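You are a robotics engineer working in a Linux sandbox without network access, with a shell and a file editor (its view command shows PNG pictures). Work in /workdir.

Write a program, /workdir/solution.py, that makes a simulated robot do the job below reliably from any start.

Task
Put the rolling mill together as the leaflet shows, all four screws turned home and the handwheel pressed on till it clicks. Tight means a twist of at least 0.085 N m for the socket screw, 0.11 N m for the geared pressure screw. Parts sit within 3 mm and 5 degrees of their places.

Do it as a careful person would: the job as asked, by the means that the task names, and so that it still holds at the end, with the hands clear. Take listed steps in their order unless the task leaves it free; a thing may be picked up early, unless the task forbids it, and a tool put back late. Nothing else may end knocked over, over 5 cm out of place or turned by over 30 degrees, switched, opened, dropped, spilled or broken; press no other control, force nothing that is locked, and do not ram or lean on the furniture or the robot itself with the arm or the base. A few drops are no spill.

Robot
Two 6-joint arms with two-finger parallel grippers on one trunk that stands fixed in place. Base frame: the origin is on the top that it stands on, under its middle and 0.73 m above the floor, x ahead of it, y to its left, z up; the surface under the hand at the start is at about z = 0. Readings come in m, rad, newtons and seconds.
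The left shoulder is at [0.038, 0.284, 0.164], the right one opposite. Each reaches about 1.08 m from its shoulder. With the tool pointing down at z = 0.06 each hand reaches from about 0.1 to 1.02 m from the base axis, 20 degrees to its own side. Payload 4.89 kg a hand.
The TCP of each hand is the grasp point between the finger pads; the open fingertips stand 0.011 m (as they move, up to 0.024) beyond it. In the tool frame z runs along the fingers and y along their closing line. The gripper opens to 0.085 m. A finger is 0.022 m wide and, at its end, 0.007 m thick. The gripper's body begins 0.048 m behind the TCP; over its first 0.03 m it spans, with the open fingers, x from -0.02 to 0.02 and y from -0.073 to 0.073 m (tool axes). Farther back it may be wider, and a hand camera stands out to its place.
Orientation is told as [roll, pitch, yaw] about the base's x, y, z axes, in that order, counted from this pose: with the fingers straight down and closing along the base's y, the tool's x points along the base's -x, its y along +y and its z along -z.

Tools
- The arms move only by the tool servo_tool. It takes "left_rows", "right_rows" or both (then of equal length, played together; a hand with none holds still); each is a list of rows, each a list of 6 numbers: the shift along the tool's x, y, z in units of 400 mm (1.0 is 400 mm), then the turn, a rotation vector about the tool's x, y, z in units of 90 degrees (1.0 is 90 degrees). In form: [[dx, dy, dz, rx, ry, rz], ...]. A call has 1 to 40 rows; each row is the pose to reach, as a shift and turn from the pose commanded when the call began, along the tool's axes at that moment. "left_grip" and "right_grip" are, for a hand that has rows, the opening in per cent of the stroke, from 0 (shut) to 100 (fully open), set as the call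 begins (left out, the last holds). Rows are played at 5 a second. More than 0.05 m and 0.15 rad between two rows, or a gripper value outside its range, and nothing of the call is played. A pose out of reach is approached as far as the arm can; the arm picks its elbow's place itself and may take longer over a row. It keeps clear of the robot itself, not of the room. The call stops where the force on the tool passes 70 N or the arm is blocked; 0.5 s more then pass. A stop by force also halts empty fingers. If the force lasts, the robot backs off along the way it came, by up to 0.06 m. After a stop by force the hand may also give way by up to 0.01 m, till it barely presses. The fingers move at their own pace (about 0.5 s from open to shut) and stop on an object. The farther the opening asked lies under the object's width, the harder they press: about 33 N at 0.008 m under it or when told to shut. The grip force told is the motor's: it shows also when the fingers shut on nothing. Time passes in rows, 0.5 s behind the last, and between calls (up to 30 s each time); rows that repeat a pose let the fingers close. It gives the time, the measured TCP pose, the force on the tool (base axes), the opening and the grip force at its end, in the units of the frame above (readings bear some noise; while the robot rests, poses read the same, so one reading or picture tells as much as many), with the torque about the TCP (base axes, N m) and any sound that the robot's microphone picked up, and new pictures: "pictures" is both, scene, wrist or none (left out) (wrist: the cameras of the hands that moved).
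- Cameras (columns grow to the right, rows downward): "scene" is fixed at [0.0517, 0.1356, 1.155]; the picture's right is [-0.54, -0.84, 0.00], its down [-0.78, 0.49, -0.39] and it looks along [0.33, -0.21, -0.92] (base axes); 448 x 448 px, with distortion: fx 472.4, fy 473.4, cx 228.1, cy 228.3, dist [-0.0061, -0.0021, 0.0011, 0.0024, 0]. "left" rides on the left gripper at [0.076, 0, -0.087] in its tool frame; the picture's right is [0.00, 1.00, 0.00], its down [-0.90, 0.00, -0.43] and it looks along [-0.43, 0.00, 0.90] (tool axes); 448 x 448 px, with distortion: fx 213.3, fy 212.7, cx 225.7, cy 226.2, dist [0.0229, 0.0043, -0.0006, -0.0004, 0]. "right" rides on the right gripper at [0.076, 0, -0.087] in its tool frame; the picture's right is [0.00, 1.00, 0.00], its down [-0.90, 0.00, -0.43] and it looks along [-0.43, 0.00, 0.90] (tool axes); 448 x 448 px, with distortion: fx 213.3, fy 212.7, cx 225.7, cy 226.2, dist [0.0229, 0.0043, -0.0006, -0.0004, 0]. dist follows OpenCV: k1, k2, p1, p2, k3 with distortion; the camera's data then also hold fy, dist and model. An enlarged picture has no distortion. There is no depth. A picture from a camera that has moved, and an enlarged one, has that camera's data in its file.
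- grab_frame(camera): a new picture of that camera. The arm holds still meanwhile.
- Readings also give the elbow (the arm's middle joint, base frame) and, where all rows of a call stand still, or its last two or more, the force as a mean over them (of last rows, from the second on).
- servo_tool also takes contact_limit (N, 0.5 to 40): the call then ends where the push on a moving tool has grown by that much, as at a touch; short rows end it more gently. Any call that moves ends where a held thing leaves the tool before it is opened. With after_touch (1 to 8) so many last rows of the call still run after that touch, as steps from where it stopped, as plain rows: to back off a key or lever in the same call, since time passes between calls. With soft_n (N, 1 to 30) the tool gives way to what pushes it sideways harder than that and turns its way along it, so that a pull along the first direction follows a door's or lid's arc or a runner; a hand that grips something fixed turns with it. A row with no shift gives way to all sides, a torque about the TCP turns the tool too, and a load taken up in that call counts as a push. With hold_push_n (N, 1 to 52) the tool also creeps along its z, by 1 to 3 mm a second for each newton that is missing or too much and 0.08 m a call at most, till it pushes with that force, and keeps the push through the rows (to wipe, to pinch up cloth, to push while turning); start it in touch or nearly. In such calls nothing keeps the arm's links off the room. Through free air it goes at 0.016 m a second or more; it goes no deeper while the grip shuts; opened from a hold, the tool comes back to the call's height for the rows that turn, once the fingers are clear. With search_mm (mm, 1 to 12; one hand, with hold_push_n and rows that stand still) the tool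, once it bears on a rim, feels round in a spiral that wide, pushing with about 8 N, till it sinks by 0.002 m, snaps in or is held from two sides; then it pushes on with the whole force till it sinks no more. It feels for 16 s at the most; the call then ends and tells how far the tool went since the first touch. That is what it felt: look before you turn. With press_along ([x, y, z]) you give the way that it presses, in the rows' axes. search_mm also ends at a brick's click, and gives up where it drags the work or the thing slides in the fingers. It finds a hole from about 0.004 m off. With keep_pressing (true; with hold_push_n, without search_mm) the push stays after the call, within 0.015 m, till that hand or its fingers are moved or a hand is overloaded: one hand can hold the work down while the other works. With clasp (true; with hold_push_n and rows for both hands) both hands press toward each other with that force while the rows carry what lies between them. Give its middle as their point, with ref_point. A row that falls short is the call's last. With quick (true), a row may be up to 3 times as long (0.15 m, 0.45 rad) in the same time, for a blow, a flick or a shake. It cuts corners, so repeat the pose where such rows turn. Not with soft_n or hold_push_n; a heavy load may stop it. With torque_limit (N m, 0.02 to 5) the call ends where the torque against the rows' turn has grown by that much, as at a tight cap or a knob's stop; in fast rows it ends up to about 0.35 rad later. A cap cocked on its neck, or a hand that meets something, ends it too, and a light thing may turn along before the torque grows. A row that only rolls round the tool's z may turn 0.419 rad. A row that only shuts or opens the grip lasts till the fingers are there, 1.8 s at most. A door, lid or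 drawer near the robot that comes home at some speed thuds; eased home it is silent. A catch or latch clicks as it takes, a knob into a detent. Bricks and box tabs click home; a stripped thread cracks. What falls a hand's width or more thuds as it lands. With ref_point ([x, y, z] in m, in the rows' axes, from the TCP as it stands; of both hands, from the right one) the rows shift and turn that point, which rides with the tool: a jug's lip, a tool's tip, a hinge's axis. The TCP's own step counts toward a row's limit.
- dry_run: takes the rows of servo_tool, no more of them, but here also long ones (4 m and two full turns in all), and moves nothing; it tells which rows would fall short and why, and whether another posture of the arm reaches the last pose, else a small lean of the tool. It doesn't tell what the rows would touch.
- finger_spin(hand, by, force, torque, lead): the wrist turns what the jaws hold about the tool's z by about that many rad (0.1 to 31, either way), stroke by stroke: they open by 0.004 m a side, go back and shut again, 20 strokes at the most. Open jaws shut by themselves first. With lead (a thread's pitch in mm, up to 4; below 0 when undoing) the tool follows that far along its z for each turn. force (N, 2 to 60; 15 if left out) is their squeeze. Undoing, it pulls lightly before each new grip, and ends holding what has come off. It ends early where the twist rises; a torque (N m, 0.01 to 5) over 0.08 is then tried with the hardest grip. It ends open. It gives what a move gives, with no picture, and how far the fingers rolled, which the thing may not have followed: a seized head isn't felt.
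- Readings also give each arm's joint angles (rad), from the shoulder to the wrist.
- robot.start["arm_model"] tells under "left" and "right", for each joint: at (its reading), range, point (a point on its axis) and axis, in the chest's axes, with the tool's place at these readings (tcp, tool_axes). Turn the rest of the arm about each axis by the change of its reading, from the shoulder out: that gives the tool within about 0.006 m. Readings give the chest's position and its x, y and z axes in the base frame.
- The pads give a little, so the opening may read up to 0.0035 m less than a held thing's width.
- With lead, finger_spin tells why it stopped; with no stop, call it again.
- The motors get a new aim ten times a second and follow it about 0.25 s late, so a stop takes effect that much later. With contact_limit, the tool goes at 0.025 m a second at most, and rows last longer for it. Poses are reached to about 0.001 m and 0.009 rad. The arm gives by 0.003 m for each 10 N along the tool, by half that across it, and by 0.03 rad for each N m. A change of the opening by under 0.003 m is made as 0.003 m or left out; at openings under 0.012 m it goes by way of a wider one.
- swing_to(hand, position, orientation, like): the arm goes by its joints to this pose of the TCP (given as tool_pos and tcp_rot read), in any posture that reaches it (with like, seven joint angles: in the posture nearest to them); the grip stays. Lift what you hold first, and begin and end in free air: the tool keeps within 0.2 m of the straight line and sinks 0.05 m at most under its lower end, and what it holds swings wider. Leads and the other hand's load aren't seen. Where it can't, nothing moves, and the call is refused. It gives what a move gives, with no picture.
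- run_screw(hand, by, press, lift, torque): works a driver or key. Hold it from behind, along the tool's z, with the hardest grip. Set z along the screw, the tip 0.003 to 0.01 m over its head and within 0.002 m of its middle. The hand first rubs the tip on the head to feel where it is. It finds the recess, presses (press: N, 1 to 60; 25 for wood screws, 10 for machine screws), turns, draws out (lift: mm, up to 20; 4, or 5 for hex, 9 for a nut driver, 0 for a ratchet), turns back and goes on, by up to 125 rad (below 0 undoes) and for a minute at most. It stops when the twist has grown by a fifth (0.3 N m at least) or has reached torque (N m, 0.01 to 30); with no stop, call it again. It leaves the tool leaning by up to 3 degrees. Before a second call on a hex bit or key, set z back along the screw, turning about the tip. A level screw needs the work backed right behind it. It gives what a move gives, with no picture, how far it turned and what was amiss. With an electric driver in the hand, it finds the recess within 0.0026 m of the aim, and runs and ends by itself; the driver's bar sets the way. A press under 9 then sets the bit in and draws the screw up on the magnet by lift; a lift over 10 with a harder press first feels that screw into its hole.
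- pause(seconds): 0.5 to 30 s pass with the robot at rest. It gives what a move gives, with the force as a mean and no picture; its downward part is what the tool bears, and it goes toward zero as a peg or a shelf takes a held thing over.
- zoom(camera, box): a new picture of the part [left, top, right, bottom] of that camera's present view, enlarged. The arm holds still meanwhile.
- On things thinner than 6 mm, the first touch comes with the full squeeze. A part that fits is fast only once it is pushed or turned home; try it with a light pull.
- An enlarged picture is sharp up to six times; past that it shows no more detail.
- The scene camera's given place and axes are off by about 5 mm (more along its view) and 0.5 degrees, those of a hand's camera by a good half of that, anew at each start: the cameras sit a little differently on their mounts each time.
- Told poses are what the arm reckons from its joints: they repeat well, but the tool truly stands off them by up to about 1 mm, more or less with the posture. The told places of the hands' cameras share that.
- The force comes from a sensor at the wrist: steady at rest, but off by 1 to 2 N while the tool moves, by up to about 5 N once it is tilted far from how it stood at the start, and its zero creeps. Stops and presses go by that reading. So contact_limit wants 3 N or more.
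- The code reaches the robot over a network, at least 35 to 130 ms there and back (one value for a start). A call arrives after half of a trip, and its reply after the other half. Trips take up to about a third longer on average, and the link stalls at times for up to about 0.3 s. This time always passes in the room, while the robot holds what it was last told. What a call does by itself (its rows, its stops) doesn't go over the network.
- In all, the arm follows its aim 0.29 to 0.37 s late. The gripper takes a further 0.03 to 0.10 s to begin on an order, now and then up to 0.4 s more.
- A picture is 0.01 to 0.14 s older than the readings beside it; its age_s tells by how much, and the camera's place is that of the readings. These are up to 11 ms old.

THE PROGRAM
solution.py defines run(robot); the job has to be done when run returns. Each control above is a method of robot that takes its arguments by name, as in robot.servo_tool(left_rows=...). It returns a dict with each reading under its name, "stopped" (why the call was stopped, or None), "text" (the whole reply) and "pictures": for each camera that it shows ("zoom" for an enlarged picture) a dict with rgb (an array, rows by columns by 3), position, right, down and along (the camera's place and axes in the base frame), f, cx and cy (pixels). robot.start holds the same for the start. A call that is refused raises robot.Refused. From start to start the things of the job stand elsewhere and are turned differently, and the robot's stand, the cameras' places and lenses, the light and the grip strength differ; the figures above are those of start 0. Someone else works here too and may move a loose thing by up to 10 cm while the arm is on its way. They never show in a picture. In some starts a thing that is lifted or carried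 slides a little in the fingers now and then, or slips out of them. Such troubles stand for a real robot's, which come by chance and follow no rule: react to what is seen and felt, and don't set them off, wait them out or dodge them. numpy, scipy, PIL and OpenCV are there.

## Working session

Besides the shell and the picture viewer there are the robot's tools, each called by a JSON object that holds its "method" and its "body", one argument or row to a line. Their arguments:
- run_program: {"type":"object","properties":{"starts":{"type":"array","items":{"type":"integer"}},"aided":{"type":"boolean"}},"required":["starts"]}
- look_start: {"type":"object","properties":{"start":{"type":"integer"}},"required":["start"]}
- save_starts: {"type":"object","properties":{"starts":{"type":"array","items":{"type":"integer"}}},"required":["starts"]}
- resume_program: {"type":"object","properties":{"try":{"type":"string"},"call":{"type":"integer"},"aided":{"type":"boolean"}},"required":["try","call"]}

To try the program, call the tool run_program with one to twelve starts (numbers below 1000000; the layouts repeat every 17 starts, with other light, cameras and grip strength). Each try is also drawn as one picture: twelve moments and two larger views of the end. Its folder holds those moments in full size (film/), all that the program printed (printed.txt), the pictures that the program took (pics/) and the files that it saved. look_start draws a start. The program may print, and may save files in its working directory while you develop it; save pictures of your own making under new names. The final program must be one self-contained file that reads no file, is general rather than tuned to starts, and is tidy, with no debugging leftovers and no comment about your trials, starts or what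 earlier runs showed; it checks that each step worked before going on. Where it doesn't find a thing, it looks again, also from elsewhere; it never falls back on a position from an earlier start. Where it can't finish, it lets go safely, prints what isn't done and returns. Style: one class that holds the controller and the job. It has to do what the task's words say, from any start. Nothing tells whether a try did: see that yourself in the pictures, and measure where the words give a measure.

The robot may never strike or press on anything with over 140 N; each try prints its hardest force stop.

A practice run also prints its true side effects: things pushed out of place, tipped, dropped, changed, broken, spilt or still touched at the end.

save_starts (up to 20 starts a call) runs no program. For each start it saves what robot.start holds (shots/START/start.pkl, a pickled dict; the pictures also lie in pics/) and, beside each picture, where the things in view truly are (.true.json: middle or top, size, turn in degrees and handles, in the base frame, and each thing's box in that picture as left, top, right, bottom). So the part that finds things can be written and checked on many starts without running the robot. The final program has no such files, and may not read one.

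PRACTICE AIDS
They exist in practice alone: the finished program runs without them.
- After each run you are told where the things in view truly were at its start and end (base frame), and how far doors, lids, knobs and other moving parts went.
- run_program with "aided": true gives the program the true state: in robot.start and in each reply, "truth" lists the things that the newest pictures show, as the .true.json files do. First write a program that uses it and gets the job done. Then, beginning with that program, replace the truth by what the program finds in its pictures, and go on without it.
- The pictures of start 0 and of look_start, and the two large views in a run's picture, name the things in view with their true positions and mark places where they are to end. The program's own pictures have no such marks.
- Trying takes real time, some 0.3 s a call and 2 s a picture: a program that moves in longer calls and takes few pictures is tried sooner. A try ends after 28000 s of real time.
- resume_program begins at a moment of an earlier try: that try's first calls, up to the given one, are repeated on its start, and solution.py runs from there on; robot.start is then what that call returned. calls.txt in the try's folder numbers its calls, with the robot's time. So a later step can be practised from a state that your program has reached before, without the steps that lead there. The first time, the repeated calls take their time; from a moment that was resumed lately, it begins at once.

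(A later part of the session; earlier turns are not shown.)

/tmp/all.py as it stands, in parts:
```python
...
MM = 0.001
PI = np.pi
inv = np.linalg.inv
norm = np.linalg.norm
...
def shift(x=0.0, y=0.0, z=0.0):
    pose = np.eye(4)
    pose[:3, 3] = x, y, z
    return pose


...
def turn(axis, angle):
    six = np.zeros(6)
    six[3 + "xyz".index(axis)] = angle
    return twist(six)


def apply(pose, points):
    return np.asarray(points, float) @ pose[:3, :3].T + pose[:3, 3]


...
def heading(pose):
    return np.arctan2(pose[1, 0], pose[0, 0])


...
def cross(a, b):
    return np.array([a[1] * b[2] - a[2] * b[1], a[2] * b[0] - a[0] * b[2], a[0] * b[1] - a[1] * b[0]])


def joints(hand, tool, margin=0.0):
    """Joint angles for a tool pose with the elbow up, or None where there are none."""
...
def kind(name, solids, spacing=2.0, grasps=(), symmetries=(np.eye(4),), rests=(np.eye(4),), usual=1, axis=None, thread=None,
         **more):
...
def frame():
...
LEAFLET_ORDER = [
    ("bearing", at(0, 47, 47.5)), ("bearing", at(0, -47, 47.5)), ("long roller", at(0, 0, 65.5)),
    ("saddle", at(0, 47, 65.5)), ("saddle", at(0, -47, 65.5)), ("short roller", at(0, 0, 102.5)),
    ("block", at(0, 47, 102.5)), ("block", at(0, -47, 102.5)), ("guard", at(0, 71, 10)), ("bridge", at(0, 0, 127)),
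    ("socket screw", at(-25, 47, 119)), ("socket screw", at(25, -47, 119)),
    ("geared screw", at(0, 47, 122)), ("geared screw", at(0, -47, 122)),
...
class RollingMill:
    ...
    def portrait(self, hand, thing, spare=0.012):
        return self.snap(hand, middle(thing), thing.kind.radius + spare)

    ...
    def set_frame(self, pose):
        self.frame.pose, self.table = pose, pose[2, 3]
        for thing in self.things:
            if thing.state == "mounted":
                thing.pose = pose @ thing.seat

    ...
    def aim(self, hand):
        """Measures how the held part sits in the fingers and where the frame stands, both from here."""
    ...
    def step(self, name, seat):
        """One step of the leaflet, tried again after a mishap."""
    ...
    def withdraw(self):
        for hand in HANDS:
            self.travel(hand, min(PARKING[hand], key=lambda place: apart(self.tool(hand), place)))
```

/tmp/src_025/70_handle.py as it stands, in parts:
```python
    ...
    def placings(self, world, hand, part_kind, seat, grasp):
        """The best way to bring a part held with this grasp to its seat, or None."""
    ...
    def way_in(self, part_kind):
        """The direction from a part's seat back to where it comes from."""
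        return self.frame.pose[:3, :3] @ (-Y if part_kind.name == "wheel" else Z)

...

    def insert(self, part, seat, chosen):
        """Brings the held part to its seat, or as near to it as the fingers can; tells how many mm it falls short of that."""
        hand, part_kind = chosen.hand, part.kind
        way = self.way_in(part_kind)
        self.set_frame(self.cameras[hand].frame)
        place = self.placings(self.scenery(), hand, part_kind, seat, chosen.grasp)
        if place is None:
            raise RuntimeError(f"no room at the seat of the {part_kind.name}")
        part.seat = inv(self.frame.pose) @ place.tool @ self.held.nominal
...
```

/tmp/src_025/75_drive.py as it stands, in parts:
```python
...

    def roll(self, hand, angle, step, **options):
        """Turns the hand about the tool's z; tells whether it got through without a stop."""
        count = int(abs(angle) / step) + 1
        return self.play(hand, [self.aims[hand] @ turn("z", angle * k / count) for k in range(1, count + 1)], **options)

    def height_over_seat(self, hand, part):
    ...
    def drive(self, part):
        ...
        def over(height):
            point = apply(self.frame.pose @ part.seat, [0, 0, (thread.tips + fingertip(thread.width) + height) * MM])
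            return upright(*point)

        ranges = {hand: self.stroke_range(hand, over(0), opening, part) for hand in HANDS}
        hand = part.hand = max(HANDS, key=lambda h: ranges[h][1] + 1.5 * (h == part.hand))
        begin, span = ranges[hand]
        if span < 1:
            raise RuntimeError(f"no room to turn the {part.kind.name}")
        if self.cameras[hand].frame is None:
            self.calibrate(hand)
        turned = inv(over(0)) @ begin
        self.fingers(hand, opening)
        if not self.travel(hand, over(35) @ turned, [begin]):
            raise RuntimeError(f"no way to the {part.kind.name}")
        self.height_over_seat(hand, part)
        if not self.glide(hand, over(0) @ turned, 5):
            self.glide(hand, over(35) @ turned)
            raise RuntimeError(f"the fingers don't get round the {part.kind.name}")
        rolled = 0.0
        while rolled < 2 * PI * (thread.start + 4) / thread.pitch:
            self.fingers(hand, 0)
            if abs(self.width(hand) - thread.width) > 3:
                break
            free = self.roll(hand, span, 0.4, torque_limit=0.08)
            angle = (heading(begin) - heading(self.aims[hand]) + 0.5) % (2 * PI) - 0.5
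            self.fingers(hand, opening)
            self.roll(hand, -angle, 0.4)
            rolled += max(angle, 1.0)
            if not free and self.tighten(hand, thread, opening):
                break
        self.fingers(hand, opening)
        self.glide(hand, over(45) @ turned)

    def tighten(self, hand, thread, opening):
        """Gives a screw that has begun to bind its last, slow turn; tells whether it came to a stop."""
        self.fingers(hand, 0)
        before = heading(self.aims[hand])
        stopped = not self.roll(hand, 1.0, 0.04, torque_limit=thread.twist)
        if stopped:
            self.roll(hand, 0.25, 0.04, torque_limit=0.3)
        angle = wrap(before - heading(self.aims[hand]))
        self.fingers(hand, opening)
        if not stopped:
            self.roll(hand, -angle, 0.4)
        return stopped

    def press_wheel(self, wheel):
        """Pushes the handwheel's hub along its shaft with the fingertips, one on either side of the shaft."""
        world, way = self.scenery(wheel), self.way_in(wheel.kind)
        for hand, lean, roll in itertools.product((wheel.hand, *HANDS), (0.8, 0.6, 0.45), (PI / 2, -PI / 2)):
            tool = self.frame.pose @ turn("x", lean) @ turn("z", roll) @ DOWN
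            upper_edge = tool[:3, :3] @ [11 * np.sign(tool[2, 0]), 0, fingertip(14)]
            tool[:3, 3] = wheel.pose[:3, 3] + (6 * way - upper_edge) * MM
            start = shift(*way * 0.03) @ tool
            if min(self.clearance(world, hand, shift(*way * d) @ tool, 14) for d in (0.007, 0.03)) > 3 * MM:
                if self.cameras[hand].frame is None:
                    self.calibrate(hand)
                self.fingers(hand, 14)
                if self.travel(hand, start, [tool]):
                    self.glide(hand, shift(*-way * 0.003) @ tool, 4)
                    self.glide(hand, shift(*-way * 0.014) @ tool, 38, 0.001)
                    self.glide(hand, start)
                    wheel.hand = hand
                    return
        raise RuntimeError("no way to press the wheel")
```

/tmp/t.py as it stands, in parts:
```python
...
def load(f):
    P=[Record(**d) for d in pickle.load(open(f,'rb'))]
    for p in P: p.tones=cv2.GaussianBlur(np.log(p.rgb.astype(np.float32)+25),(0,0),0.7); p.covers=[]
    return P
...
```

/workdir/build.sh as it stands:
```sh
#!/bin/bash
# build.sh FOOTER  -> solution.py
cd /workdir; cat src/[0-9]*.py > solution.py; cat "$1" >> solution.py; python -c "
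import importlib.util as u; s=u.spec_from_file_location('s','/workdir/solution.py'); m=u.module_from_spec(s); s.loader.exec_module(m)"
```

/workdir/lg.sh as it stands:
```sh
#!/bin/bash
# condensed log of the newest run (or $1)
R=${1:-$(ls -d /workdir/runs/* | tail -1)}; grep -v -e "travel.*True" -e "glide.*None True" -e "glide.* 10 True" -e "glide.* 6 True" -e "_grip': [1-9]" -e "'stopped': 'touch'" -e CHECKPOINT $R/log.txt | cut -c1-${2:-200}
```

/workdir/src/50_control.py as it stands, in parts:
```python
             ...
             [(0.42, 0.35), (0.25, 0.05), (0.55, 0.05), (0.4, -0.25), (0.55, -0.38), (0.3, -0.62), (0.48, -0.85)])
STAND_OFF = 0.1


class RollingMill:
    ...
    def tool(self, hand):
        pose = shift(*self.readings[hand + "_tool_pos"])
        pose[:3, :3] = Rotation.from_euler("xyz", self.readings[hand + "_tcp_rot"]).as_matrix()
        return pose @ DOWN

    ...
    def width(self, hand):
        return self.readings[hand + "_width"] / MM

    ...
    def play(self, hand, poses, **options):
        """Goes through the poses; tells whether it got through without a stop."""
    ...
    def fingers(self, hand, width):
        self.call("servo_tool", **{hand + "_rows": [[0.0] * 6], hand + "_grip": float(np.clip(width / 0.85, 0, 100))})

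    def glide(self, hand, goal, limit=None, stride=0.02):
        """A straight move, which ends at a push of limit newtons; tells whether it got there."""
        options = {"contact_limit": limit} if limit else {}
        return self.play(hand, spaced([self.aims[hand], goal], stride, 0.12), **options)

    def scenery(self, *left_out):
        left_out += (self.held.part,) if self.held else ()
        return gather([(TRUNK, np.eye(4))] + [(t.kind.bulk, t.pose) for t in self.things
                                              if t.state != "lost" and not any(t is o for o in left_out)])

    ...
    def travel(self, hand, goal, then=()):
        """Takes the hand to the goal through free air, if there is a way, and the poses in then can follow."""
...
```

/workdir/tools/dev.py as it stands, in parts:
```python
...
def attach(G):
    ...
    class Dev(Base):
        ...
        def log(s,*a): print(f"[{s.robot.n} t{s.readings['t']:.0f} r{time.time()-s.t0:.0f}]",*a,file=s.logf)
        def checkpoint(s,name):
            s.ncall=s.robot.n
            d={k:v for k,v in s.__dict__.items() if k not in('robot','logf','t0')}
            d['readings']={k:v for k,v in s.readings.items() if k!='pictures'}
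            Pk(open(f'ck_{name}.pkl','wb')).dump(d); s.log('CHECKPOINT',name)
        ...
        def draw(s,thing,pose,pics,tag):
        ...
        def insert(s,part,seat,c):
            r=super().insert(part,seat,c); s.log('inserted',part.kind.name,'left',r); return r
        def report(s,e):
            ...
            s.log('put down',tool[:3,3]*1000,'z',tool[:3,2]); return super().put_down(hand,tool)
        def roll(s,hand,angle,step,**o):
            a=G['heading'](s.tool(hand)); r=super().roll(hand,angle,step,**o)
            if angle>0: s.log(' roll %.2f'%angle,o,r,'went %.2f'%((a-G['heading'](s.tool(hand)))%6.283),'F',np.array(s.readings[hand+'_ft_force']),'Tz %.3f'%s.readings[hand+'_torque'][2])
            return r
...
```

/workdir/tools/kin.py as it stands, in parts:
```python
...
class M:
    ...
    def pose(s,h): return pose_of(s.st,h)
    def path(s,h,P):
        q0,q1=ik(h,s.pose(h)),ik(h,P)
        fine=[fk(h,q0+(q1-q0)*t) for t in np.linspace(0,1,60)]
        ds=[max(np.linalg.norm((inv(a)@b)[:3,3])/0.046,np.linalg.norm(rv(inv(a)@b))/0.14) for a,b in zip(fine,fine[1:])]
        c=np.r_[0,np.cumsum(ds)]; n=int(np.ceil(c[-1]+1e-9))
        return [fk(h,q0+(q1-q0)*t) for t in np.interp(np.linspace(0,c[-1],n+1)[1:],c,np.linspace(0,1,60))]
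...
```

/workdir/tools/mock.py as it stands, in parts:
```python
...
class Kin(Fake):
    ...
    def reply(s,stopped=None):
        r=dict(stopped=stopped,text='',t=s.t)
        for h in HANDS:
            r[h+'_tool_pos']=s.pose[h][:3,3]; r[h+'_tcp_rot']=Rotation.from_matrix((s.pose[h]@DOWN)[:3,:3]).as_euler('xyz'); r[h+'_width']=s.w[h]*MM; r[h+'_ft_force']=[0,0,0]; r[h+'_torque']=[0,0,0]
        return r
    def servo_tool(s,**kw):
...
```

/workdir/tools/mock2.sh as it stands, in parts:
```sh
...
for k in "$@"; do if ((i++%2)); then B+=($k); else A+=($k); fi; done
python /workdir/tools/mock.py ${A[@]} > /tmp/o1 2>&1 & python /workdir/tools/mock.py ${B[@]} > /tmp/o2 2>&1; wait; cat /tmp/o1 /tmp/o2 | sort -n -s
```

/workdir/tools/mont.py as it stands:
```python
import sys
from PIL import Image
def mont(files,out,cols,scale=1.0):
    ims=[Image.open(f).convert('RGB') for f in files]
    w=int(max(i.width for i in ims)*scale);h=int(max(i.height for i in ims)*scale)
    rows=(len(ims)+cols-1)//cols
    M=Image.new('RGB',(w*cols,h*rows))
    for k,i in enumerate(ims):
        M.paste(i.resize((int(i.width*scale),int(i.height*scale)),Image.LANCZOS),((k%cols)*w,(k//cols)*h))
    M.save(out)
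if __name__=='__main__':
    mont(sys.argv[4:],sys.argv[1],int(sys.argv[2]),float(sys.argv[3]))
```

```bash
cd /workdir && ls runs/025_start25/v | awk -F_ '$1>=433 && $1<=447' && python tools/mont.py /tmp/m.jpg 2 1 runs/025_start25/v/0442* runs/025_start25/v/0443*
```

```text
0433_082a.jpg
0433_082b.jpg
0433_083a.jpg
0433_083b.jpg
0433_084a.jpg
0442_085a.jpg
0443_086a.jpg
```

View /tmp/m.jpg

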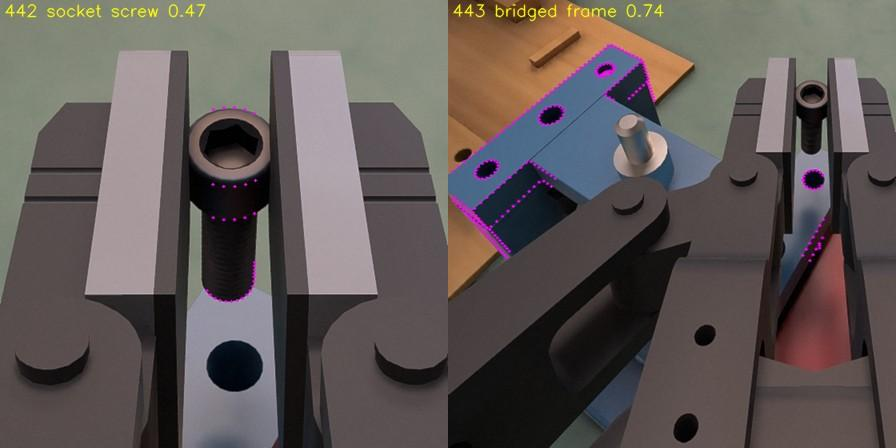

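```bash
cd /workdir && python - <<'EOF'
import re
p='src/70_handle.py'; s=open(p).read()
i=s.index("    def insert(self")
s=s[:i]+'''    def dab(self, hand, above, inside):
        """Dabs the held part at its opening, a little further aside each time; the shift at which it went in, or None."""
        way = (above - inside)[:3, 3] / norm((above - inside)[:3, 3])
        forward = cross(above[:3, 1], way)
        forward = forward / norm(forward) if norm(forward) > 0.3 else above[:3, 0]
        for along, across in DABS:
            aside = shift(*forward * along + cross(way, forward) * across)
            self.glide(hand, aside @ above, 6)
            if self.glide(hand, aside @ inside, 4, 0.001):
                return aside
            self.glide(hand, aside @ above)
        return None

    def insert(self, part, seat, chosen):
        """Brings the held part to its seat, or as near to it as the fingers can."""
        hand, part_kind = chosen.hand, part.kind
        way = self.way_in(part_kind)
        self.set_frame(self.cameras[hand].frame)
        place = self.placings(self.scenery(), hand, part_kind, seat, chosen.grasp)
        if place is None:
            raise RuntimeError(f"no room at the seat of the {part_kind.name}")
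        part.seat = inv(self.frame.pose) @ place.tool @ self.held.nominal

        def tool_at(distance):
            return shift(*way * distance * MM) @ self.frame.pose @ part.seat @ inv(self.held.grip)

        def left():
            return (self.tool(hand) - tool_at(place.short))[:3, 3] @ way / MM

        if not self.travel(hand, tool_at(part_kind.free + 15), [tool_at(place.short)]):
            raise RuntimeError(f"no way to the seat of the {part_kind.name}")
        for _ in range(3):
            self.aim(hand)
            self.glide(hand, tool_at(part_kind.free + 8))
            aside = self.dab(hand, tool_at(part_kind.entry + 2.5), tool_at(part_kind.entry - 5))
            if aside is not None and self.glide(hand, aside @ tool_at(place.short + min(3, left())), 8):
                touches = place.short == 0 or part_kind.drop == 0
                self.glide(hand, shift(*-way * (left() + 2.5 * touches) * MM) @ self.aims[hand], 5, 0.001)
            if left() < 2.5:
                return
            self.glide(hand, shift(*way * (part_kind.free + 15 - place.short - left()) * MM) @ self.aims[hand], 20)
        raise RuntimeError(f"the {part_kind.name} does not go in")
'''
open(p,'w').write(s)
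p='src/50_control.py'; s=open(p).read()
s=s.replace("STAND_OFF = 0.1\n","""STAND_OFF = 0.1
DABS = 0.6 * MM * np.array(sorted(itertools.product(range(-3, 4), range(-1, 2)), key=lambda d: np.hypot(d[0], 1.8 * d[1])))
""")
open(p,'w').write(s)
p='src/75_drive.py'; s=open(p).read()
s=s.replace('''    def roll(self, hand, angle, step, **options):
        """Turns the hand about the tool's z; tells whether it got through without a stop."""
        count = int(abs(angle) / step) + 1
        return self.play(hand, [self.aims[hand] @ turn("z", angle * k / count) for k in range(1, count + 1)], **options)
''','''    def roll(self, hand, angle, step, start=None, **options):
        """Turns the hand about the tool's z; tells whether it got through without a stop."""
        count, start = int(abs(angle) / step) + 1, self.aims[hand] if start is None else start
        return self.play(hand, [start @ turn("z", angle * k / count) for k in range(count + 1)], **options)
''')
s=s.replace('''        rolled = 0.0
        while rolled < 2 * PI * (thread.start + 4) / thread.pitch:
            self.fingers(hand, 0)
            if abs(self.width(hand) - thread.width) > 3:
                break
            free = self.roll(hand, span, 0.4, torque_limit=0.08)
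            angle = (heading(begin) - heading(self.aims[hand]) + 0.5) % (2 * PI) - 0.5
            self.fingers(hand, opening)
            self.roll(hand, -angle, 0.4)
            rolled += max(angle, 1.0)
            if not free and self.tighten(hand, thread, opening):
                break
''','''        rolled, free = 0.0, True

        def unwind(height):
            angle = (heading(begin) - heading(self.aims[hand]) + 0.5) % (2 * PI) - 0.5
            self.roll(hand, -angle, 0.4, over(height) @ turned @ turn("z", angle))
            return angle

        while rolled < 2 * PI * (thread.start + 4) / thread.pitch:
            rolled += max(unwind(1.2 * free), 1.0)
            self.fingers(hand, 0)
            if abs(self.width(hand) - thread.width) > 3:
                break
            if free:
                free = self.roll(hand, span, 0.4, over(0) @ turned, torque_limit=0.08)
            elif not self.roll(hand, 1.0, 0.04, torque_limit=thread.twist):
                self.roll(hand, 0.25, 0.04, torque_limit=0.3)
                break
            else:
                free = True
            self.fingers(hand, opening)
''')
i=s.index("    def tighten("); j=s.index("    def press_wheel")
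s=s[:i]+s[j:]
s=s.replace('''        self.fingers(hand, opening)
        self.glide(hand, over(45) @ turned)
''','''        self.fingers(hand, opening)
        self.glide(hand, shift(z=0.045) @ self.aims[hand])
''')
open(p,'w').write(s)

p='tools/mock.py'; s=open(p).read()
s=s.replace("r[h+'_torque']=[0,0,0]\n","r[h+'_torque']=[0,0,0]; q=joints(h,s.pose[h]); r[h+'_joint angles']=np.insert(q,2,0)\n")
open(p,'w').write(s)
p='tools/dev.py'; s=open(p).read()
s=s.replace("def roll(s,hand,angle,step,**o):\n            a=G['heading'](s.tool(hand)); r=super().roll(hand,angle,step,**o)","def roll(s,hand,angle,step,start=None,**o):\n            a=G['heading'](s.tool(hand)); r=super().roll(hand,angle,step,start,**o)")
s=s.replace("r=super().insert(part,seat,c); s.log('inserted',part.kind.name,'left',r); return r","super().insert(part,seat,c); s.log('inserted',part.kind.name)")
open(p,'w').write(s)
EOF
ls /tmp/st0.pkl /tmp/sv0.pkl; bash tools/mock2.sh 0 8
```

```text
/tmp/st0.pkl
/tmp/sv0.pkl
0 58s t742 bea:r bea:l*r lon:r sad:l sad:l sho:r blo:r blo:r gua:l bri:l soc:r soc:l*l gea:l gea:l tee:r whe:r
8 27s t696 bea:l bea:l lon:l sad:l sad:l sho:l blo:l blo:l gua:l bri:l soc:l soc:r*l gea:l gea:r tee:r whe:r
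```

```bash
cd /workdir && sed -i 's/self.roll(hand, 1.0, 0.04, torque_limit=thread.twist)/self.roll(hand, 1.0, 0.06, torque_limit=thread.twist)/' src/75_drive.py && cat > foot/dabmap.py <<'EOF'


def run(robot):
    import sys, traceback, json
    sys.path.insert(0, '/workdir/tools')
    import dev
    cfg = json.load(open('/workdir/tools/cfg.json'))
    D = dev.attach(globals())

    class M(D):
        mapped = 0
        def dab(s, hand, above, inside):
            if s.held.part.kind.name == 'socket screw' and not s.mapped:
                s.mapped = 1; s.verbose = False
                forward = cross(above[:3, 1], Z); forward /= norm(forward); side = cross(Z, forward)
                tip = apply(s.held.grip, [0, 0, 0]); ref = apply(above, tip)
                for a, b in DABS:
                    aside = shift(*forward * a + side * b)
                    s.glide(hand, aside @ above, 6)
                    p0 = apply(s.tool(hand), tip) - ref
                    ok = s.glide(hand, aside @ inside, 4, 0.001)
                    p = apply(s.tool(hand), tip) - ref
                    s.log('DAB %.1f %.1f' % (a / MM, b / MM), ok, 'above', np.array([p0 @ forward, p0 @ side]) / MM, 'end', np.array([p @ forward, p @ side, p[2] + 2.5 * MM]) / MM, 'w %.1f' % s.width(hand), np.array(s.readings[hand + '_ft_force']))
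                    if len(s.log.__name__) and (a, b) == (0, 0):
                        pic = s.portrait(hand, s.held.part, 0.006); s.draw(s.held.part, s.held.part.pose, [pic], 'dab')
                    s.glide(hand, aside @ above)
                pic = s.portrait(hand, s.held.part, 0.006); s.draw(s.held.part, s.held.part.pose, [pic], 'after')
                s.verbose = True
            return super().dab(hand, above, inside)

    m = M(robot, cfg.get('ck'))
    k = 0
    try:
        for k in range(m.next, cfg.get('last', 16)):
            m.log('STEP', k, LEAFLET_ORDER[k][0])
            m.step(*LEAFLET_ORDER[k]); m.next = k + 1; m.checkpoint(str(k + 1))
        m.withdraw(); m.log('DONE'); print('done', getattr(m, 'troubles', 0))
    except Exception as e:
        traceback.print_exc(file=m.logf); print('failed', k, str(e)[:80])
EOF
./build.sh foot/dabmap.py; echo '{"ck": "/workdir/runs/025_start25/ck_10.pkl", "last": 16}' > tools/cfg.json
```

```text
(no output)
```

{"method": "resume_program", "body": {
  "try": "025_start25",
  "call": 368
}}

```text
start 25: the program ran to its end; ended at 1092 s after 443 calls; force stops 0; side effects: mill adjuster1 is still touched; picture: runs/029_start25/film.png
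truly, at the start (base frame, m): bronze bearing middle [0.495, 0.274, 0.009], turned 2.0 degrees; bronze bearing middle [0.516, 0.183, 0.009], turned -107.0 degrees; white nylon saddle middle [0.372, 0.125, 0.019], turned 150.0 degrees; white nylon saddle middle [0.265, -0.027, 0.019], turned -12.0 degrees; black pressure block middle [0.488, -0.129, 0.009], turned 171.0 degrees; black pressure block middle [0.451, 0.189, 0.009], turned 127.0 degrees; long roller middle [0.19, 0.117, 0.031], turned -178.0 degrees; short roller middle [0.261, 0.131, 0.031], turned -178.0 degrees; red gear guard middle [0.616, 0.217, 0.059], turned 81.0 degrees; blue bridge middle [0.205, -0.246, 0.024], turned 45.0 degrees; geared tee handle middle [0.329, -0.435, 0.027], turned 103.0 degrees; socket screw middle [0.249, -0.397, 0.01], turned -159.0 degrees; socket screw middle [0.457, -0.33, 0.01], turned 78.0 degrees; geared pressure screw middle [0.489, 0.023, 0.021], turned 109.0 degrees; geared pressure screw middle [0.185, -0.396, 0.021], turned -80.0 degrees; black handwheel middle [0.478, -0.276, 0.053], turned -1.0 degrees
truly, at the end (base frame, m): bronze bearing middle [0.378, -0.127, 0.057], turned -90.0 degrees; bronze bearing middle [0.378, -0.033, 0.057], turned -89.0 degrees; white nylon saddle middle [0.378, -0.127, 0.085], turned 90.0 degrees; white nylon saddle middle [0.378, -0.033, 0.085], turned 90.0 degrees; black pressure block middle [0.378, -0.033, 0.112], turned -90.0 degrees; black pressure block middle [0.378, -0.127, 0.112], turned 90.0 degrees; long roller middle [0.378, -0.085, 0.066], turned 180.0 degrees; short roller middle [0.378, -0.074, 0.103], turned 0.0 degrees; red gear guard middle [0.377, -0.009, 0.071], turned -90.0 degrees; blue bridge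 middle [0.378, -0.08, 0.147], turned 90.0 degrees; geared tee handle middle [0.329, -0.435, 0.027], turned 103.0 degrees; socket screw middle [0.353, -0.033, 0.132], turned 33.0 degrees; geared pressure screw middle [0.479, 0.019, 0.014], turned 112.0 degrees; geared pressure screw middle [0.184, -0.396, 0.095], turned -80.0 degrees; black handwheel middle [0.478, -0.276, 0.053], turned -1.0 degrees; mill parts board middle [0.387, -0.329, 0.023], turned -91.0 degrees
failed 12 no way to put the geared screw down
```

```bash
cd /workdir; ./lg.sh runs/029_start25 230 | grep -v "call servo_tool.*_grip': 0.0" | head -150
```

```text
[368 t417 r0] STEP 10 socket screw
[375 t437 r28]  match socket screw 2 score 0.20 at [ 459.6  -334.77   12.67] moved [ 0.52  0.07  2.24 -0.28  1.25  0.38]
[375 t437 r29]  match socket screw 2 score 0.16 at [ 459.89 -335.48   10.84] moved [ 0.29 -0.71  0.    0.   -0.    0.7 ]
[375 t437 r29]  match socket screw 1 score 0.21 at [ 459.59 -335.39   10.84] moved [-0.29  0.09  0.   -0.    0.    0.41]
[375 t437 r29] TROUBLE the socket screw is not where it was
[376 t439 r31]  glide 30.0 15 True err [ 0.99 -0.2   0.1  -0.    0.   -0.  ] F [ 0.8  0.1 -0.1]
[395 t452 r51] find socket screw [(0.64, 458, -332, 11), (0.39, 742, -275, 5), (0.31, 270, 75, 11)]
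[405 t477 r78]  match socket screw 2 score 0.56 at [ 457.74 -329.74    9.67] moved [-0.07  2.13 -1.18 -2.32  1.58 -0.38]
[405 t477 r78]  match socket screw 2 score 0.47 at [ 458.05 -329.5    10.84] moved [ 0.31  0.24 -0.   -0.   -0.    0.3 ]
[405 t477 r78]  match socket screw 1 score 0.40 at [ 457.83 -329.9    10.84] moved [-0.22 -0.4   0.   -0.    0.   -0.41]
[409 t487 r90]  match socket screw 3 score 0.56 at [ 457.83 -329.69    9.83] moved [ 0.    0.21 -1.02 -3.79  0.95  0.62]
[409 t487 r90]  match socket screw 3 score 0.46 at [ 457.96 -329.47   10.84] moved [ 0.13  0.22  0.   -0.   -0.    0.26]
[409 t487 r90]  match socket screw 1 score 0.50 at [ 457.9  -329.25   10.84] moved [-0.06  0.22  0.   -0.    0.   -0.18]
[409 t487 r94] grip socket screw left cost 2.61 open 47 tool z [ 0.  0. -1.] at [ 457.88 -329.26   31.4 ]
[414 t499 r105] put down [239.97 -79.67  25.32] z [ 0.  0. -1.]
[417 t505 r116]  glide 36.8 5 True err [-0.02  0.13  0.12 -0.14  0.11  0.01] F [ 0.5 -0.5  0.7]
[418 t506 r119]  glide 4.9 3 False err [ 0.08  0.13 -1.88 -0.14  0.11  0.01] F [0.7 0.  1.1]
[428 t520 r137]  match socket screw 2 score 0.44 at [241.86 -79.36   4.37] moved [ 1.68  0.19 -0.27 -0.06  2.51  0.15]
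[428 t520 r137]  match socket screw 2 score 0.41 at [241.98 -79.37   4.84] moved [ 0.12 -0.01  0.    0.    0.   -0.1 ]
[428 t520 r137]  match socket screw 1 score 0.58 at [242.33 -79.51   4.84] moved [ 0.35 -0.15 -0.    0.   -0.    0.66]
[428 t520 r137] grip socket screw left cost 3.60 open 30 tool z [ 0.16  0.   -0.99] at [223.09 -79.75  27.56]
[437 t534 r163]  match socket screw 1 score 0.39 at [353.72 -33.5  167.4 ] moved [ 0.22 -1.04  0.73  0.01  0.84  0.04]
[438 t534 r164]  match bridged frame 1 score 0.73 at [379.22 -64.28  84.11] moved [ 0.28  0.33  0.18 -0.    0.    0.04]
[441 t539 r175] DAB 0.0 0.0 True above [ 0.12 -0.09] end [-0.07 -0.23 -4.96] w 8.7 [-2.9 -0.7 -2.2]
[445 t543 r184] DAB -0.6 0.0 True above [-0.18  0.18] end [-0.74  0.62 -5.26] w 8.7 [-2.3 -1.  -2.4]
[448 t547 r193] DAB 0.6 0.0 True above [-0.02 -0.14] end [ 0.69  0.48 -4.66] w 8.4 [-2.1 -1.6 -2.3]
[451 t550 r201] DAB 0.0 -0.6 True above [-0.16 -0.53] end [-0.04 -0.72 -5.24] w 8.4 [-2.3 -1.1 -2.4]
[454 t554 r209] DAB 0.0 0.6 True above [0.87 0.08] end [-0.21  0.81 -5.6 ] w 8.4 [-2.6 -1.4 -2. ]
[457 t558 r217] DAB -1.2 0.0 True above [-0.61 -0.02] end [-1.23 -0.81 -5.14] w 8.4 [-2.3 -1.6 -2.2]
[460 t562 r225] DAB 1.2 0.0 True above [1.51 0.42] end [ 1.23  0.1  -4.9 ] w 8.4 [-2.5 -1.2 -2.6]
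[463 t566 r234] DAB -0.6 -0.6 True above [-0.25 -1.51] end [-0.22 -0.22 -5.6 ] w 8.4 [-2.4 -1.3 -2.7]
[466 t570 r242] DAB -0.6 0.6 True above [-0.78 -0.39] end [-0.57  1.04 -4.46] w 8.4 [-2.5 -1.6 -2. ]
[469 t574 r250] DAB 0.6 -0.6 True above [ 0.97 -0.01] end [ 1.   -0.43 -5.16] w 8.4 [-3.  -1.3 -2.1]
[472 t578 r257] DAB 0.6 0.6 True above [-0.07  0.27] end [ 0.49  0.64 -4.75] w 8.4 [-1.7 -0.8 -1.9]
[475 t582 r265] DAB -1.2 -0.6 True above [-0.79 -1.07] end [-1.39 -0.24 -5.2 ] w 8.4 [-1.3 -1.3 -2.3]
[478 t586 r273] DAB -1.2 0.6 True above [-0.87  0.56] end [-0.75  0.41 -5.36] w 8.4 [-2.5 -1.2 -2.4]
[481 t590 r282] DAB 1.2 -0.6 True above [ 0.61 -1.2 ] end [ 1.38  0.12 -4.86] w 8.4 [-2.5 -1.1 -2.2]
[484 t594 r291] DAB 1.2 0.6 True above [1.43 0.19] end [ 1.28 -0.07 -4.66] w 8.4 [-2.6 -1.1 -2.1]
[487 t598 r301] DAB -1.8 0.0 True above [-2.01 -0.7 ] end [-1.48 -0.74 -4.85] w 8.4 [-2.3 -1.1 -2.7]
[490 t601 r309] DAB 1.8 0.0 False above [ 1.73 -0.14] end [ 1.99 -0.24 -0.96] w 8.4 [-2.  -1.4 -2. ]
[493 t605 r317] DAB -1.8 -0.6 True above [-1.06 -0.33] end [-2.05 -0.5  -5.26] w 8.4 [-2.4 -1.  -2.5]
[496 t609 r326] DAB -1.8 0.6 True above [-1.84  0.63] end [-1.67  0.76 -4.96] w 8.4 [-2.3 -1.2 -2.4]
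[499 t612 r334] DAB 1.8 -0.6 False above [ 1.34 -0.62] end [ 1.54 -0.28 -0.96] w 8.4 [-2.3 -1.2 -1.4]
[502 t616 r342] DAB 1.8 0.6 False above [2.42 0.29] end [ 2.51  0.2  -1.06] w 8.4 [-2.1 -2.  -1.3]
[506 t620 r351]  glide 8.1 4 True err [ 0.16  0.08  0.34 -0.06 -0.17 -0.07] F [-2.2 -0.6 -2.5]
[507 t621 r353]  glide 6.9 8 True err [-0.18 -0.35 -0.11  0.05 -0.17 -0.11] F [-2.8 -0.7 -2.6]
[508 t622 r357]  glide 2.8 5 True err [ 0.07 -0.72 -0.33  0.1  -0.13 -0.05] F [-1.3 -2.9 -4.6]
[508 t622 r357] inserted socket screw
[512 t626 r364]  match bridged frame 1 score 0.55 at [379.03 -64.18  83.71] moved [ 0.08  0.43 -0.22 -0.    0.   -0.  ]
[513 t626 r365]  match socket screw 1 score 0.57 at [353.95 -32.28 136.75] moved [-0.07 -0.15  4.59  0.04 -0.02 -0.  ]
[513 t626 r365] height socket screw [4.59 0.57]
[518 t633 r376]  match bridged frame 1 score 0.64 at [378.78 -64.32  83.72] moved [-0.17  0.28 -0.21 -0.    0.   -0.  ]
[519 t633 r377]  match socket screw 1 score 0.42 at [353.59 -32.02 137.4 ] moved [-0.19  0.26  5.24 -0.1  -0.08 -0.06]
[519 t633 r377] height socket screw [5.24 0.42]
[520 t636 r380]  glide 34.6 5 True err [ 0.13 -0.04 -0.34  0.11  0.    0.07] F [0.5 0.  0.3]
[523 t641 r391]  roll 5.00 {'torque_limit': 0.08} True went 5.00 F [ 0.7 -0.2  3.2] Tz 0.020
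[527 t650 r408]  roll 5.00 {'torque_limit': 0.08} True went 5.00 F [ 0.4 -3.9  0.2] Tz 0.010
[531 t660 r426]  roll 5.00 {'torque_limit': 0.08} True went 5.00 F [-2.5 -2.1  1.6] Tz 0.010
[535 t669 r445]  roll 5.00 {'torque_limit': 0.08} True went 5.01 F [-3.6 -1.8  2.4] Tz 0.000
[539 t679 r462]  roll 5.00 {'torque_limit': 0.08} True went 5.00 F [ 0.8 -4.1  1. ] Tz 0.010
[543 t686 r474]  call servo_tool left {'torque_limit': 0.08} w9.5 F [ 1.3 -0.4  0.5] T [0.04 0.18 0.  ] {'stopped': 'stopped in row 4 (left hand): the torque grew by the amount asked; the commanded pose is now the measured one'}
[543 t686 r474]  roll 5.00 {'torque_limit': 0.08} False went 0.19 F [ 1.3 -0.4  0.5] Tz 0.000
[547 t693 r492]  roll 1.00 {'torque_limit': 0.14} True went 1.00 F [0.7 0.6 1.4] Tz 0.000
[551 t700 r509]  roll 5.00 {'torque_limit': 0.08} True went 5.00 F [1.2 0.4 0.5] Tz 0.010
[555 t709 r527]  roll 5.00 {'torque_limit': 0.08} True went 5.01 F [ 0.2 -3.6  0.5] Tz 0.010
[559 t718 r541]  call servo_tool left {'torque_limit': 0.08} w8.7 F [0.7 0.4 0.5] T [-0.08  0.07  0.03] {'stopped': 'stopped in row 14 (left hand): the torque grew by the amount asked; the commanded pose is now the measured one'}
[559 t718 r541]  roll 5.00 {'torque_limit': 0.08} False went 4.01 F [0.7 0.4 0.5] Tz 0.030
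[563 t724 r552]  call servo_tool left {'torque_limit': 0.14} w9.5 F [0.2 0.1 0.1] T [ 0.    0.11 -0.02] {'stopped': 'stopped in row 3 (left hand): the torque grew by the amount asked; the commanded pose is now the measured one'}
[563 t724 r552]  roll 1.00 {'torque_limit': 0.14} False went 0.02 F [0.2 0.1 0.1] Tz -0.020
[564 t727 r558]  roll 0.25 {'torque_limit': 0.3} True went 0.24 F [ 0.1  0.6 -0.2] Tz 0.090
[567 t729 r562]  match bridged frame 1 score 0.64 at [378.84 -64.29  84.17] moved [-0.1   0.32  0.24 -0.    0.   -0.  ]
[568 t729 r563]  match socket screw 1 score 0.42 at [354.03 -31.93 132.67] moved [ 0.19  0.31  0.05 -0.15  0.07 -0.01]
[568 t729 r563] height socket screw [0.05 0.42]
[568 t729 r563] STEP 11 socket screw
[586 t759 r610] calib right 5 [ 0.99 -1.51 -2.87  0.11  0.27 -0.01] frame [377.72 -80.07  -0.52  -0.03  -0.27  -0.14] [0.59 0.67 0.62 0.64 0.66]
[590 t763 r616]   dry right row 4 (row 4: the arm would meet the robot's body; short by 0.014 m and 0.227 rad; no clear posture reaches the last pose from her
[590 t763 r616]  travel right [ 219.93 -411.48  136.83] False err 
[593 t765 r620]  match socket screw 2 score 0.54 at [ 249.07 -396.86    9.95] moved [ 2.64 -0.68  0.69  4.4   1.73 -0.42]
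[593 t765 r620]  match socket screw 1 score 0.55 at [ 248.98 -397.11    9.95] moved [-0.09 -0.26  0.    0.   -0.   -0.63]
[593 t765 r625] TROUBLE the fingers find no hold on the socket screw
[594 t773 r634]  glide 30.0 15 True err [ 0.06 -0.67  0.2  -0.11  0.11 -0.  ] F [ 0.4  0.  -2.5]
[600 t781 r649]  match socket screw 2 score 0.53 at [ 248.95 -396.46   10.14] moved [-0.03  0.66  0.2   0.18  3.18  1.43]
[600 t781 r650]  match socket screw 1 score 0.52 at [ 248.82 -396.47   10.14] moved [-0.13 -0.02 -0.    0.   -0.   -0.16]
[604 t788 r661]  match socket screw 3 score 0.47 at [ 248.95 -397.03    9.58] moved [ 0.14 -0.55 -0.57 -1.18  0.99  0.85]
[604 t788 r661]  match socket screw 1 score 0.47 at [ 249.05 -397.07    9.58] moved [ 0.1  -0.04  0.   -0.   -0.    0.55]
[604 t788 r663] grip socket screw right cost 5.72 open 47 tool z [-0.25  0.06 -0.97] at [ 244.66 -398.12   31.97]
[609 t798 r678] put down [239.97 -90.07  24.47] z [ 0.  0. -1.]
[613 t806 r691]  glide 37.5 5 True err [ 0.19 -0.53 -0.12 -0.03  0.06 -0.13] F [0.7 0.1 0.4]
[614 t808 r693]  glide 5.2 3 False err [ 0.29 -0.63 -2.12 -0.03  0.06 -0.13] F [0.7 0.2 0.4]
[624 t822 r714]  match socket screw 2 score 0.54 at [242.5  -79.96   1.96] moved [ 1.91  0.43 -2.07 -0.27  2.92 -2.45]
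[624 t822 r714]  match socket screw 1 score 0.62 at [242.53 -80.02   1.96] moved [ 0.02 -0.06  0.   -0.    0.    0.27]
[627 t824 r720]  match socket screw 3 score 0.51 at [242.59 -79.81   1.8 ] moved [ 0.07  0.21 -0.16  0.59  0.28 -0.3 ]
[627 t824 r720]  match socket screw 1 score 0.59 at [242.74 -79.67   1.8 ] moved [ 0.15  0.14 -0.    0.    0.    0.15]
[627 t824 r721] grip socket screw right cost 0.44 open 30 tool z [-0.05  0.   -1.  ] at [234.01 -79.34  25.66]
[632 t834 r735] put down [229.92 -80.07  27.25] z [ 0.01  0.   -1.  ]
[635 t837 r742]  glide 37.0 5 True err [ 0.04 -0.13  0.3   0.   -0.02  0.11] F [ 0.1  0.2 -0.1]
[636 t838 r746]  glide 4.7 3 True err [-0.16  0.17 -0.5   0.   -0.02  0.11] F [-0.4  0.6  0.1]
[645 t850 r761]  match socket screw 2 score 0.51 at [239.72 -79.53   3.17] moved [-0.45  0.39  0.75 -1.18  2.56  0.07]
[645 t850 r761]  match socket screw 2 score 0.42 at [239.79 -79.63   3.91] moved [ 0.06 -0.1   0.    0.   -0.   -0.01]
[645 t850 r761]  match socket screw 1 score 0.57 at [240.11 -79.54   3.91] moved [ 0.32  0.09  0.   -0.   -0.   -0.19]
[648 t851 r765]  match socket screw 3 score 0.54 at [239.78 -79.44   3.03] moved [-0.33  0.1  -0.88  0.67  3.23  0.11]
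[648 t851 r765]  match socket screw 1 score 0.59 at [239.81 -79.33   3.03] moved [ 0.03  0.11 -0.   -0.    0.   -0.23]
[648 t851 r766] grip socket screw right cost 3.58 open 30 tool z [ 0.11 -0.   -0.99] at [221.88 -79.19  26.8 ]
[657 t866 r794]  match socket screw 1 score 0.54 at [ 401.36 -126.36  164.23] moved [-2.5   0.33  0.73 -0.02  0.07 -0.06]
[658 t866 r796]  match bridged frame 1 score 0.61 at [377.58 -65.09  82.91] moved [ 0.22 -0.07 -0.06 -0.    0.    0.03]
[661 t870 r804]  glide 7.2 4 True err [-0.16  0.09  0.25 -0.07 -0.04 -0.08] F [-0.5 -0.2 -4.2]
[662 t871 r806]  glide 6.6 8 True err [-0.08  0.04  0.18 -0.07 -0.04 -0.08] F [-0.4 -0.1 -4.5]
[663 t873 r810]  glide 2.8 5 False err [-0.96  0.26  0.32 -0.05  0.03 -0.02] F [-0.4 -0.5 -4.6]
[663 t873 r810] inserted socket screw
[667 t877 r816]  match bridged frame 1 score 0.53 at [377.39 -65.    82.98] moved [ 0.04  0.02  0.   -0.    0.    0.  ]
[668 t877 r818]  match socket screw 1 score 0.52 at [ 402.22 -127.13  135.29] moved [ 0.1  -0.21  3.66  0.05  0.06 -0.02]
[668 t877 r818] height socket screw [3.66 0.52]
[673 t884 r828]  match bridged frame 1 score 0.57 at [376.64 -65.04  82.85] moved [-0.72 -0.02 -0.13 -0.    0.    0.  ]
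[674 t884 r829]  match socket screw 1 score 0.59 at [ 401.2  -127.07  135.76] moved [-0.17 -0.1   4.25  0.04 -0.02  0.06]
[674 t884 r829] height socket screw [4.26 0.59]
[675 t886 r831]  glide 35.2 5 True err [ 0.47 -0.49  0.39 -0.29  0.17  0.18] F [ 0.1  0.  -0.2]
[678 t892 r842]  roll 5.00 {'torque_limit': 0.08} True went 5.00 F [ 3.2  0.2 -0.1] Tz -0.010
[682 t901 r856]  roll 5.00 {'torque_limit': 0.08} True went 5.00 F [ 0.3 -6.9  0.1] Tz -0.010
[686 t911 r873]  roll 5.00 {'torque_limit': 0.08} True went 5.01 F [ 2.2 -3.3  0.8] Tz 0.000
[690 t920 r889]  roll 5.00 {'torque_limit': 0.08} True went 5.00 F [ 3.5 -7.4 -0.2] Tz -0.030
[694 t928 r901]  call servo_tool right {'torque_limit': 0.08} w9.5 F [ 0.3  0.4 -1. ] T [ 0.01  0.04 -0.01] {'stopped': 'stopped in row 6 (right hand): the torque grew by the amount asked; the commanded pose is now the measured on
[694 t928 r901]  roll 5.00 {'torque_limit': 0.08} False went 1.00 F [ 0.3  0.4 -1. ] Tz -0.010
[698 t936 r914]  roll 1.00 {'torque_limit': 0.14} True went 1.00 F [ 1.7  3.6 -0.6] Tz 0.000
[702 t942 r925]  call servo_tool right {'torque_limit': 0.08} w9.5 F [ 0.3  1.9 -0.1] T [-0.12  0.   -0.03] {'stopped': 'stopped in row 7 (right hand): the torque grew by the amount asked; the commanded pose is now the measured on
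[702 t942 r925]  roll 5.00 {'torque_limit': 0.08} False went 2.08 F [ 0.3  1.9 -0.1] Tz -0.030
[706 t950 r941]  roll 1.00 {'torque_limit': 0.14} True went 1.00 F [ 1.8  4.  -0.4] Tz 0.000
[710 t957 r955]  roll 5.00 {'torque_limit': 0.08} True went 5.00 F [ 1.7 -2.2  1.9] Tz -0.010
[714 t967 r975]  roll 5.00 {'torque_limit': 0.08} True went 5.01 F [ 3.6 -3.6 -0.5] Tz -0.010
[718 t976 r992]  roll 5.00 {'torque_limit': 0.08} True went 5.00 F [6.8 2.4 0.1] Tz 0.110
[722 t986 r1009]  roll 5.00 {'torque_limit': 0.08} True went 4.99 F [7.  1.5 0.9] Tz 0.140
[726 t995 r1022]  call servo_tool right {'torque_limit': 0.08} w8.7 F [-0.3  0.1  0.8] T [-0.09  0.12 -0.08] {'stopped': 'stopped in row 9 (right hand): the torque grew by the amount asked; the commanded pose is now the measured o
[726 t995 r1022]  roll 5.00 {'torque_limit': 0.08} False went 2.55 F [-0.3  0.1  0.8] Tz -0.080
[730 t1002 r1034]  call servo_tool right {'torque_limit': 0.14} w8.7 F [0.8 0.3 0. ] T [-0.02  0.08 -0.03] {'stopped': 'stopped in row 11 (right hand): the torque grew by the amount asked; the commanded pose is now the measured on
[730 t1002 r1034]  roll 1.00 {'torque_limit': 0.14} False went 0.49 F [0.8 0.3 0. ] Tz -0.030
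[731 t1005 r1042]  roll 0.25 {'torque_limit': 0.3} True went 0.24 F [ 0.4  0.  -0.7] Tz 0.140
[734 t1007 r1046]  match bridged frame 1 score 0.55 at [377.03 -65.22  83.37] moved [-0.33 -0.2   0.39 -0.    0.    0.  ]
[735 t1007 r1048]  match socket screw 1 score 0.50 at [ 402.03 -126.77  131.42] moved [ 0.28  0.38 -0.6  -0.18  0.04 -0.02]
[735 t1007 r1048] height socket screw [-0.6  0.5]
[735 t1007 r1048] STEP 12 geared screw
[742 t1017 r1065]  match geared screw 2 score 0.71 at [487.96  22.69  20.27] moved [ 1.77  0.36  0.45 -0.16  0.01 -0.02]
[742 t1017 r1065]  match geared screw 2 score 0.70 at [488.02  22.63  20.48] moved [ 0.06 -0.06  0.    0.    0.   -0.02]
[742 t1017 r1065]  match geared screw 1 score 0.77 at [488.08  22.72  20.48] moved [ 0.05  0.09  0.    0.   -0.    0.07]
[742 t1017 r1065] grip geared screw right cost 0.43 open 65 tool z [-0. -0. -1.] at [488.08  22.72  50.48]
[747 t1026 r1079]  call servo_tool right {} w0.0 F [ 0.4  0.2 -0.3] T [-0.03  0.07  0.  ] {'stopped': 'stopped in row 5 (right hand): the held thing left the tool; the commanded pose is now the measured one'}
[747 t1026 r1079] TROUBLE the geared screw slipped out
[748 t1028 r1081]  glide 30.0 15 True err [-0.14  0.02  0.1  -0.    0.11 -0.  ] F [ 0.3  0.4 -0.9]
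[769 t1043 r1112] find geared screw [(0.48, 482, 18, 16), (0.32, 463, 7, 16), (0.12, 489, 21, 61)]
[780 t1065 r1144]  match geared screw 2 score 0.73 at [ 185.15 -395.94   20.81] moved [ 2.53 -0.79  0.99  0.39  0.12 18.02]
[780 t1065 r1144]  match geared screw 2 score 0.69 at [ 185.14 -396.15   20.48] moved [-0.02 -0.21  0.   -0.   -0.    0.05]
[780 t1065 r1144]  match geared screw 1 score 0.78 at [ 185.09 -396.01   20.48] moved [-0.04  0.14  0.    0.   -0.    0.07]
```

```bash
cd /workdir && awk '/STEP 12/{p=1} p' runs/029_start25/log.txt | cut -c1-250 | grep -v "travel.*True" | sed -n '5,16p;22,70p'
```

```text
[742 t1017 r1065]  match geared screw 1 score 0.77 at [488.08  22.72  20.48] moved [ 0.05  0.09  0.    0.   -0.    0.07]
[742 t1017 r1065] grip geared screw right cost 0.43 open 65 tool z [-0. -0. -1.] at [488.08  22.72  50.48]
[743 t1019 r1068]  glide 39.6 None True err [ 0.25  0.03 -0.12 -0.29  0.11  0.02] F [ 0.3  0.6 -0.4]
[744 t1022 r1072]  glide 56.1 6 True err [ 0.33 -0.41  0.08  0.11 -0.17 -0.04] F [ 0.5  0.9 -0.4]
[745 t1022 r1073]  glide 4.0 6 True err [ 0.17 -0.03  0.08  0.11 -0.17 -0.04] F [ 0.4  0.1 -0.5]
[746 t1024 r1076]  call servo_tool right {'right_grip': 0.0} w45.2 F [ 0.8  0.4 -0.5] T [-0.05  0.13 -0.01] {}
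[747 t1026 r1079]  call servo_tool right {} w0.0 F [ 0.4  0.2 -0.3] T [-0.03  0.07  0.  ] {'stopped': 'stopped in row 5 (right hand): the held thing left the tool; the commanded pose is now the measured one'}
[747 t1026 r1079] TROUBLE the geared screw slipped out
[748 t1028 r1081]  glide 30.0 15 True err [-0.14  0.02  0.1  -0.    0.11 -0.  ] F [ 0.3  0.4 -0.9]
[752 t1034 r1090]  call servo_tool right {'right_grip': 100.0} w85.1 F [ 0.6  0.5 -0.7] T [-0.07  0.11 -0.01] {}
[763 t1043 r1105]  call servo_tool left {'left_grip': 100.0} w85.1 F [0.8 0.2 0. ] T [-0.02  0.12  0.  ] {}
[769 t1043 r1112] find geared screw [(0.48, 482, 18, 16), (0.32, 463, 7, 16), (0.12, 489, 21, 61)]
[781 t1067 r1146]  glide 37.9 None True err [ 0.61  0.16  0.12 -0.2   0.19  0.15] F [-0.3 -0.4 -1.1]
[782 t1070 r1150]  glide 55.9 6 True err [ 0.55 -0.7  -0.14 -0.2   0.08  0.15] F [-0.6 -0.7 -0.7]
[783 t1071 r1152]  glide 4.2 6 True err [ 0.49 -0.18 -0.25 -0.09  0.08  0.15] F [ 0.1 -0.2 -0.8]
[784 t1073 r1154]  call servo_tool right {'right_grip': 0.0} w45.2 F [-0.2 -0.4 -1. ] T [ 0.06  0.12 -0.02] {}
[785 t1075 r1157]  glide 39.4 None True err [ 0.23  0.12  0.18 -0.    0.08 -0.19] F [-0.4 -0.5 -3.1]
[786 t1075 r1158]   dry right row 1, 2 (row 1: the arm would meet the robot's body; short by 0.058 m and 0.0 rad; another posture of the arm reaches the last po
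[787 t1075 r1159]   dry right row 1, 2 (row 1: the arm would meet the robot's body; short by 0.066 m and 0.0 rad; another posture of the arm reaches the last po
[788 t1075 r1159]   dry right row 1 (row 1: the arm would meet the robot's body; short by 0.062 m and 0.0 rad; another posture of the arm reaches the last pose)
[789 t1075 r1160]   dry right row 1, 2 (row 1: the arm would meet the robot's body; short by 0.058 m and 0.0 rad; another posture of the arm reaches the last po
[790 t1075 r1161]   dry right row 1, 2, 3 (row 1: the arm would meet the robot's body; short by 0.058 m and 0.0 rad; another posture of the arm reaches the last
[790 t1075 r1161]  travel right [383.63 -29.07 202.9 ] False err 
[790 t1075 r1161] TROUBLE no way to the seat of the geared screw
[791 t1077 r1165]  glide 30.0 15 True err [ 0.09  0.    0.05  0.   -0.    0.  ] F [-0.8 -0.1 -2.6]
[791 t1077 r1166] put down [228.   -80.07  48.34] z [-0.5   0.   -0.87]
[797 t1082 r1175]  travel right [227.8  -80.07  88.9 ] False err 
[797 t1082 r1175] TROUBLE no way to put the geared screw down
[798 t1082 r1177]  glide 30.0 15 False err [-15.04   0.    25.96  -0.     0.     0.  ] F [-0.3 -0.7 -2.7]
[798 t1082 r1178] put down [228.   -80.07  48.34] z [-0.5   0.   -0.87]
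[804 t1087 r1187]  travel right [227.8  -80.07  88.9 ] False err 
[804 t1087 r1187] TROUBLE no way to put the geared screw down
[805 t1088 r1188]  glide 30.0 15 False err [-15.04   0.    25.96  -0.     0.     0.  ] F [-0.5 -0.4 -2.9]
[805 t1088 r1190] put down [228.   -80.07  48.34] z [-0.5   0.   -0.87]
[811 t1092 r1198]  travel right [227.8  -80.07  88.9 ] False err 
[811 t1092 r1198] TROUBLE no way to put the geared screw down
Traceback (most recent call last):
  File "solution.py", line 1944, in run
    m.step(*LEAFLET_ORDER[k]); m.next = k + 1; m.checkpoint(str(k + 1))
    ~~~~~~^^^^^^^^^^^^^^^^^^^
  File "solution.py", line 1901, in step
    raise RuntimeError(str(trouble))
RuntimeError: no way to put the geared screw down
```

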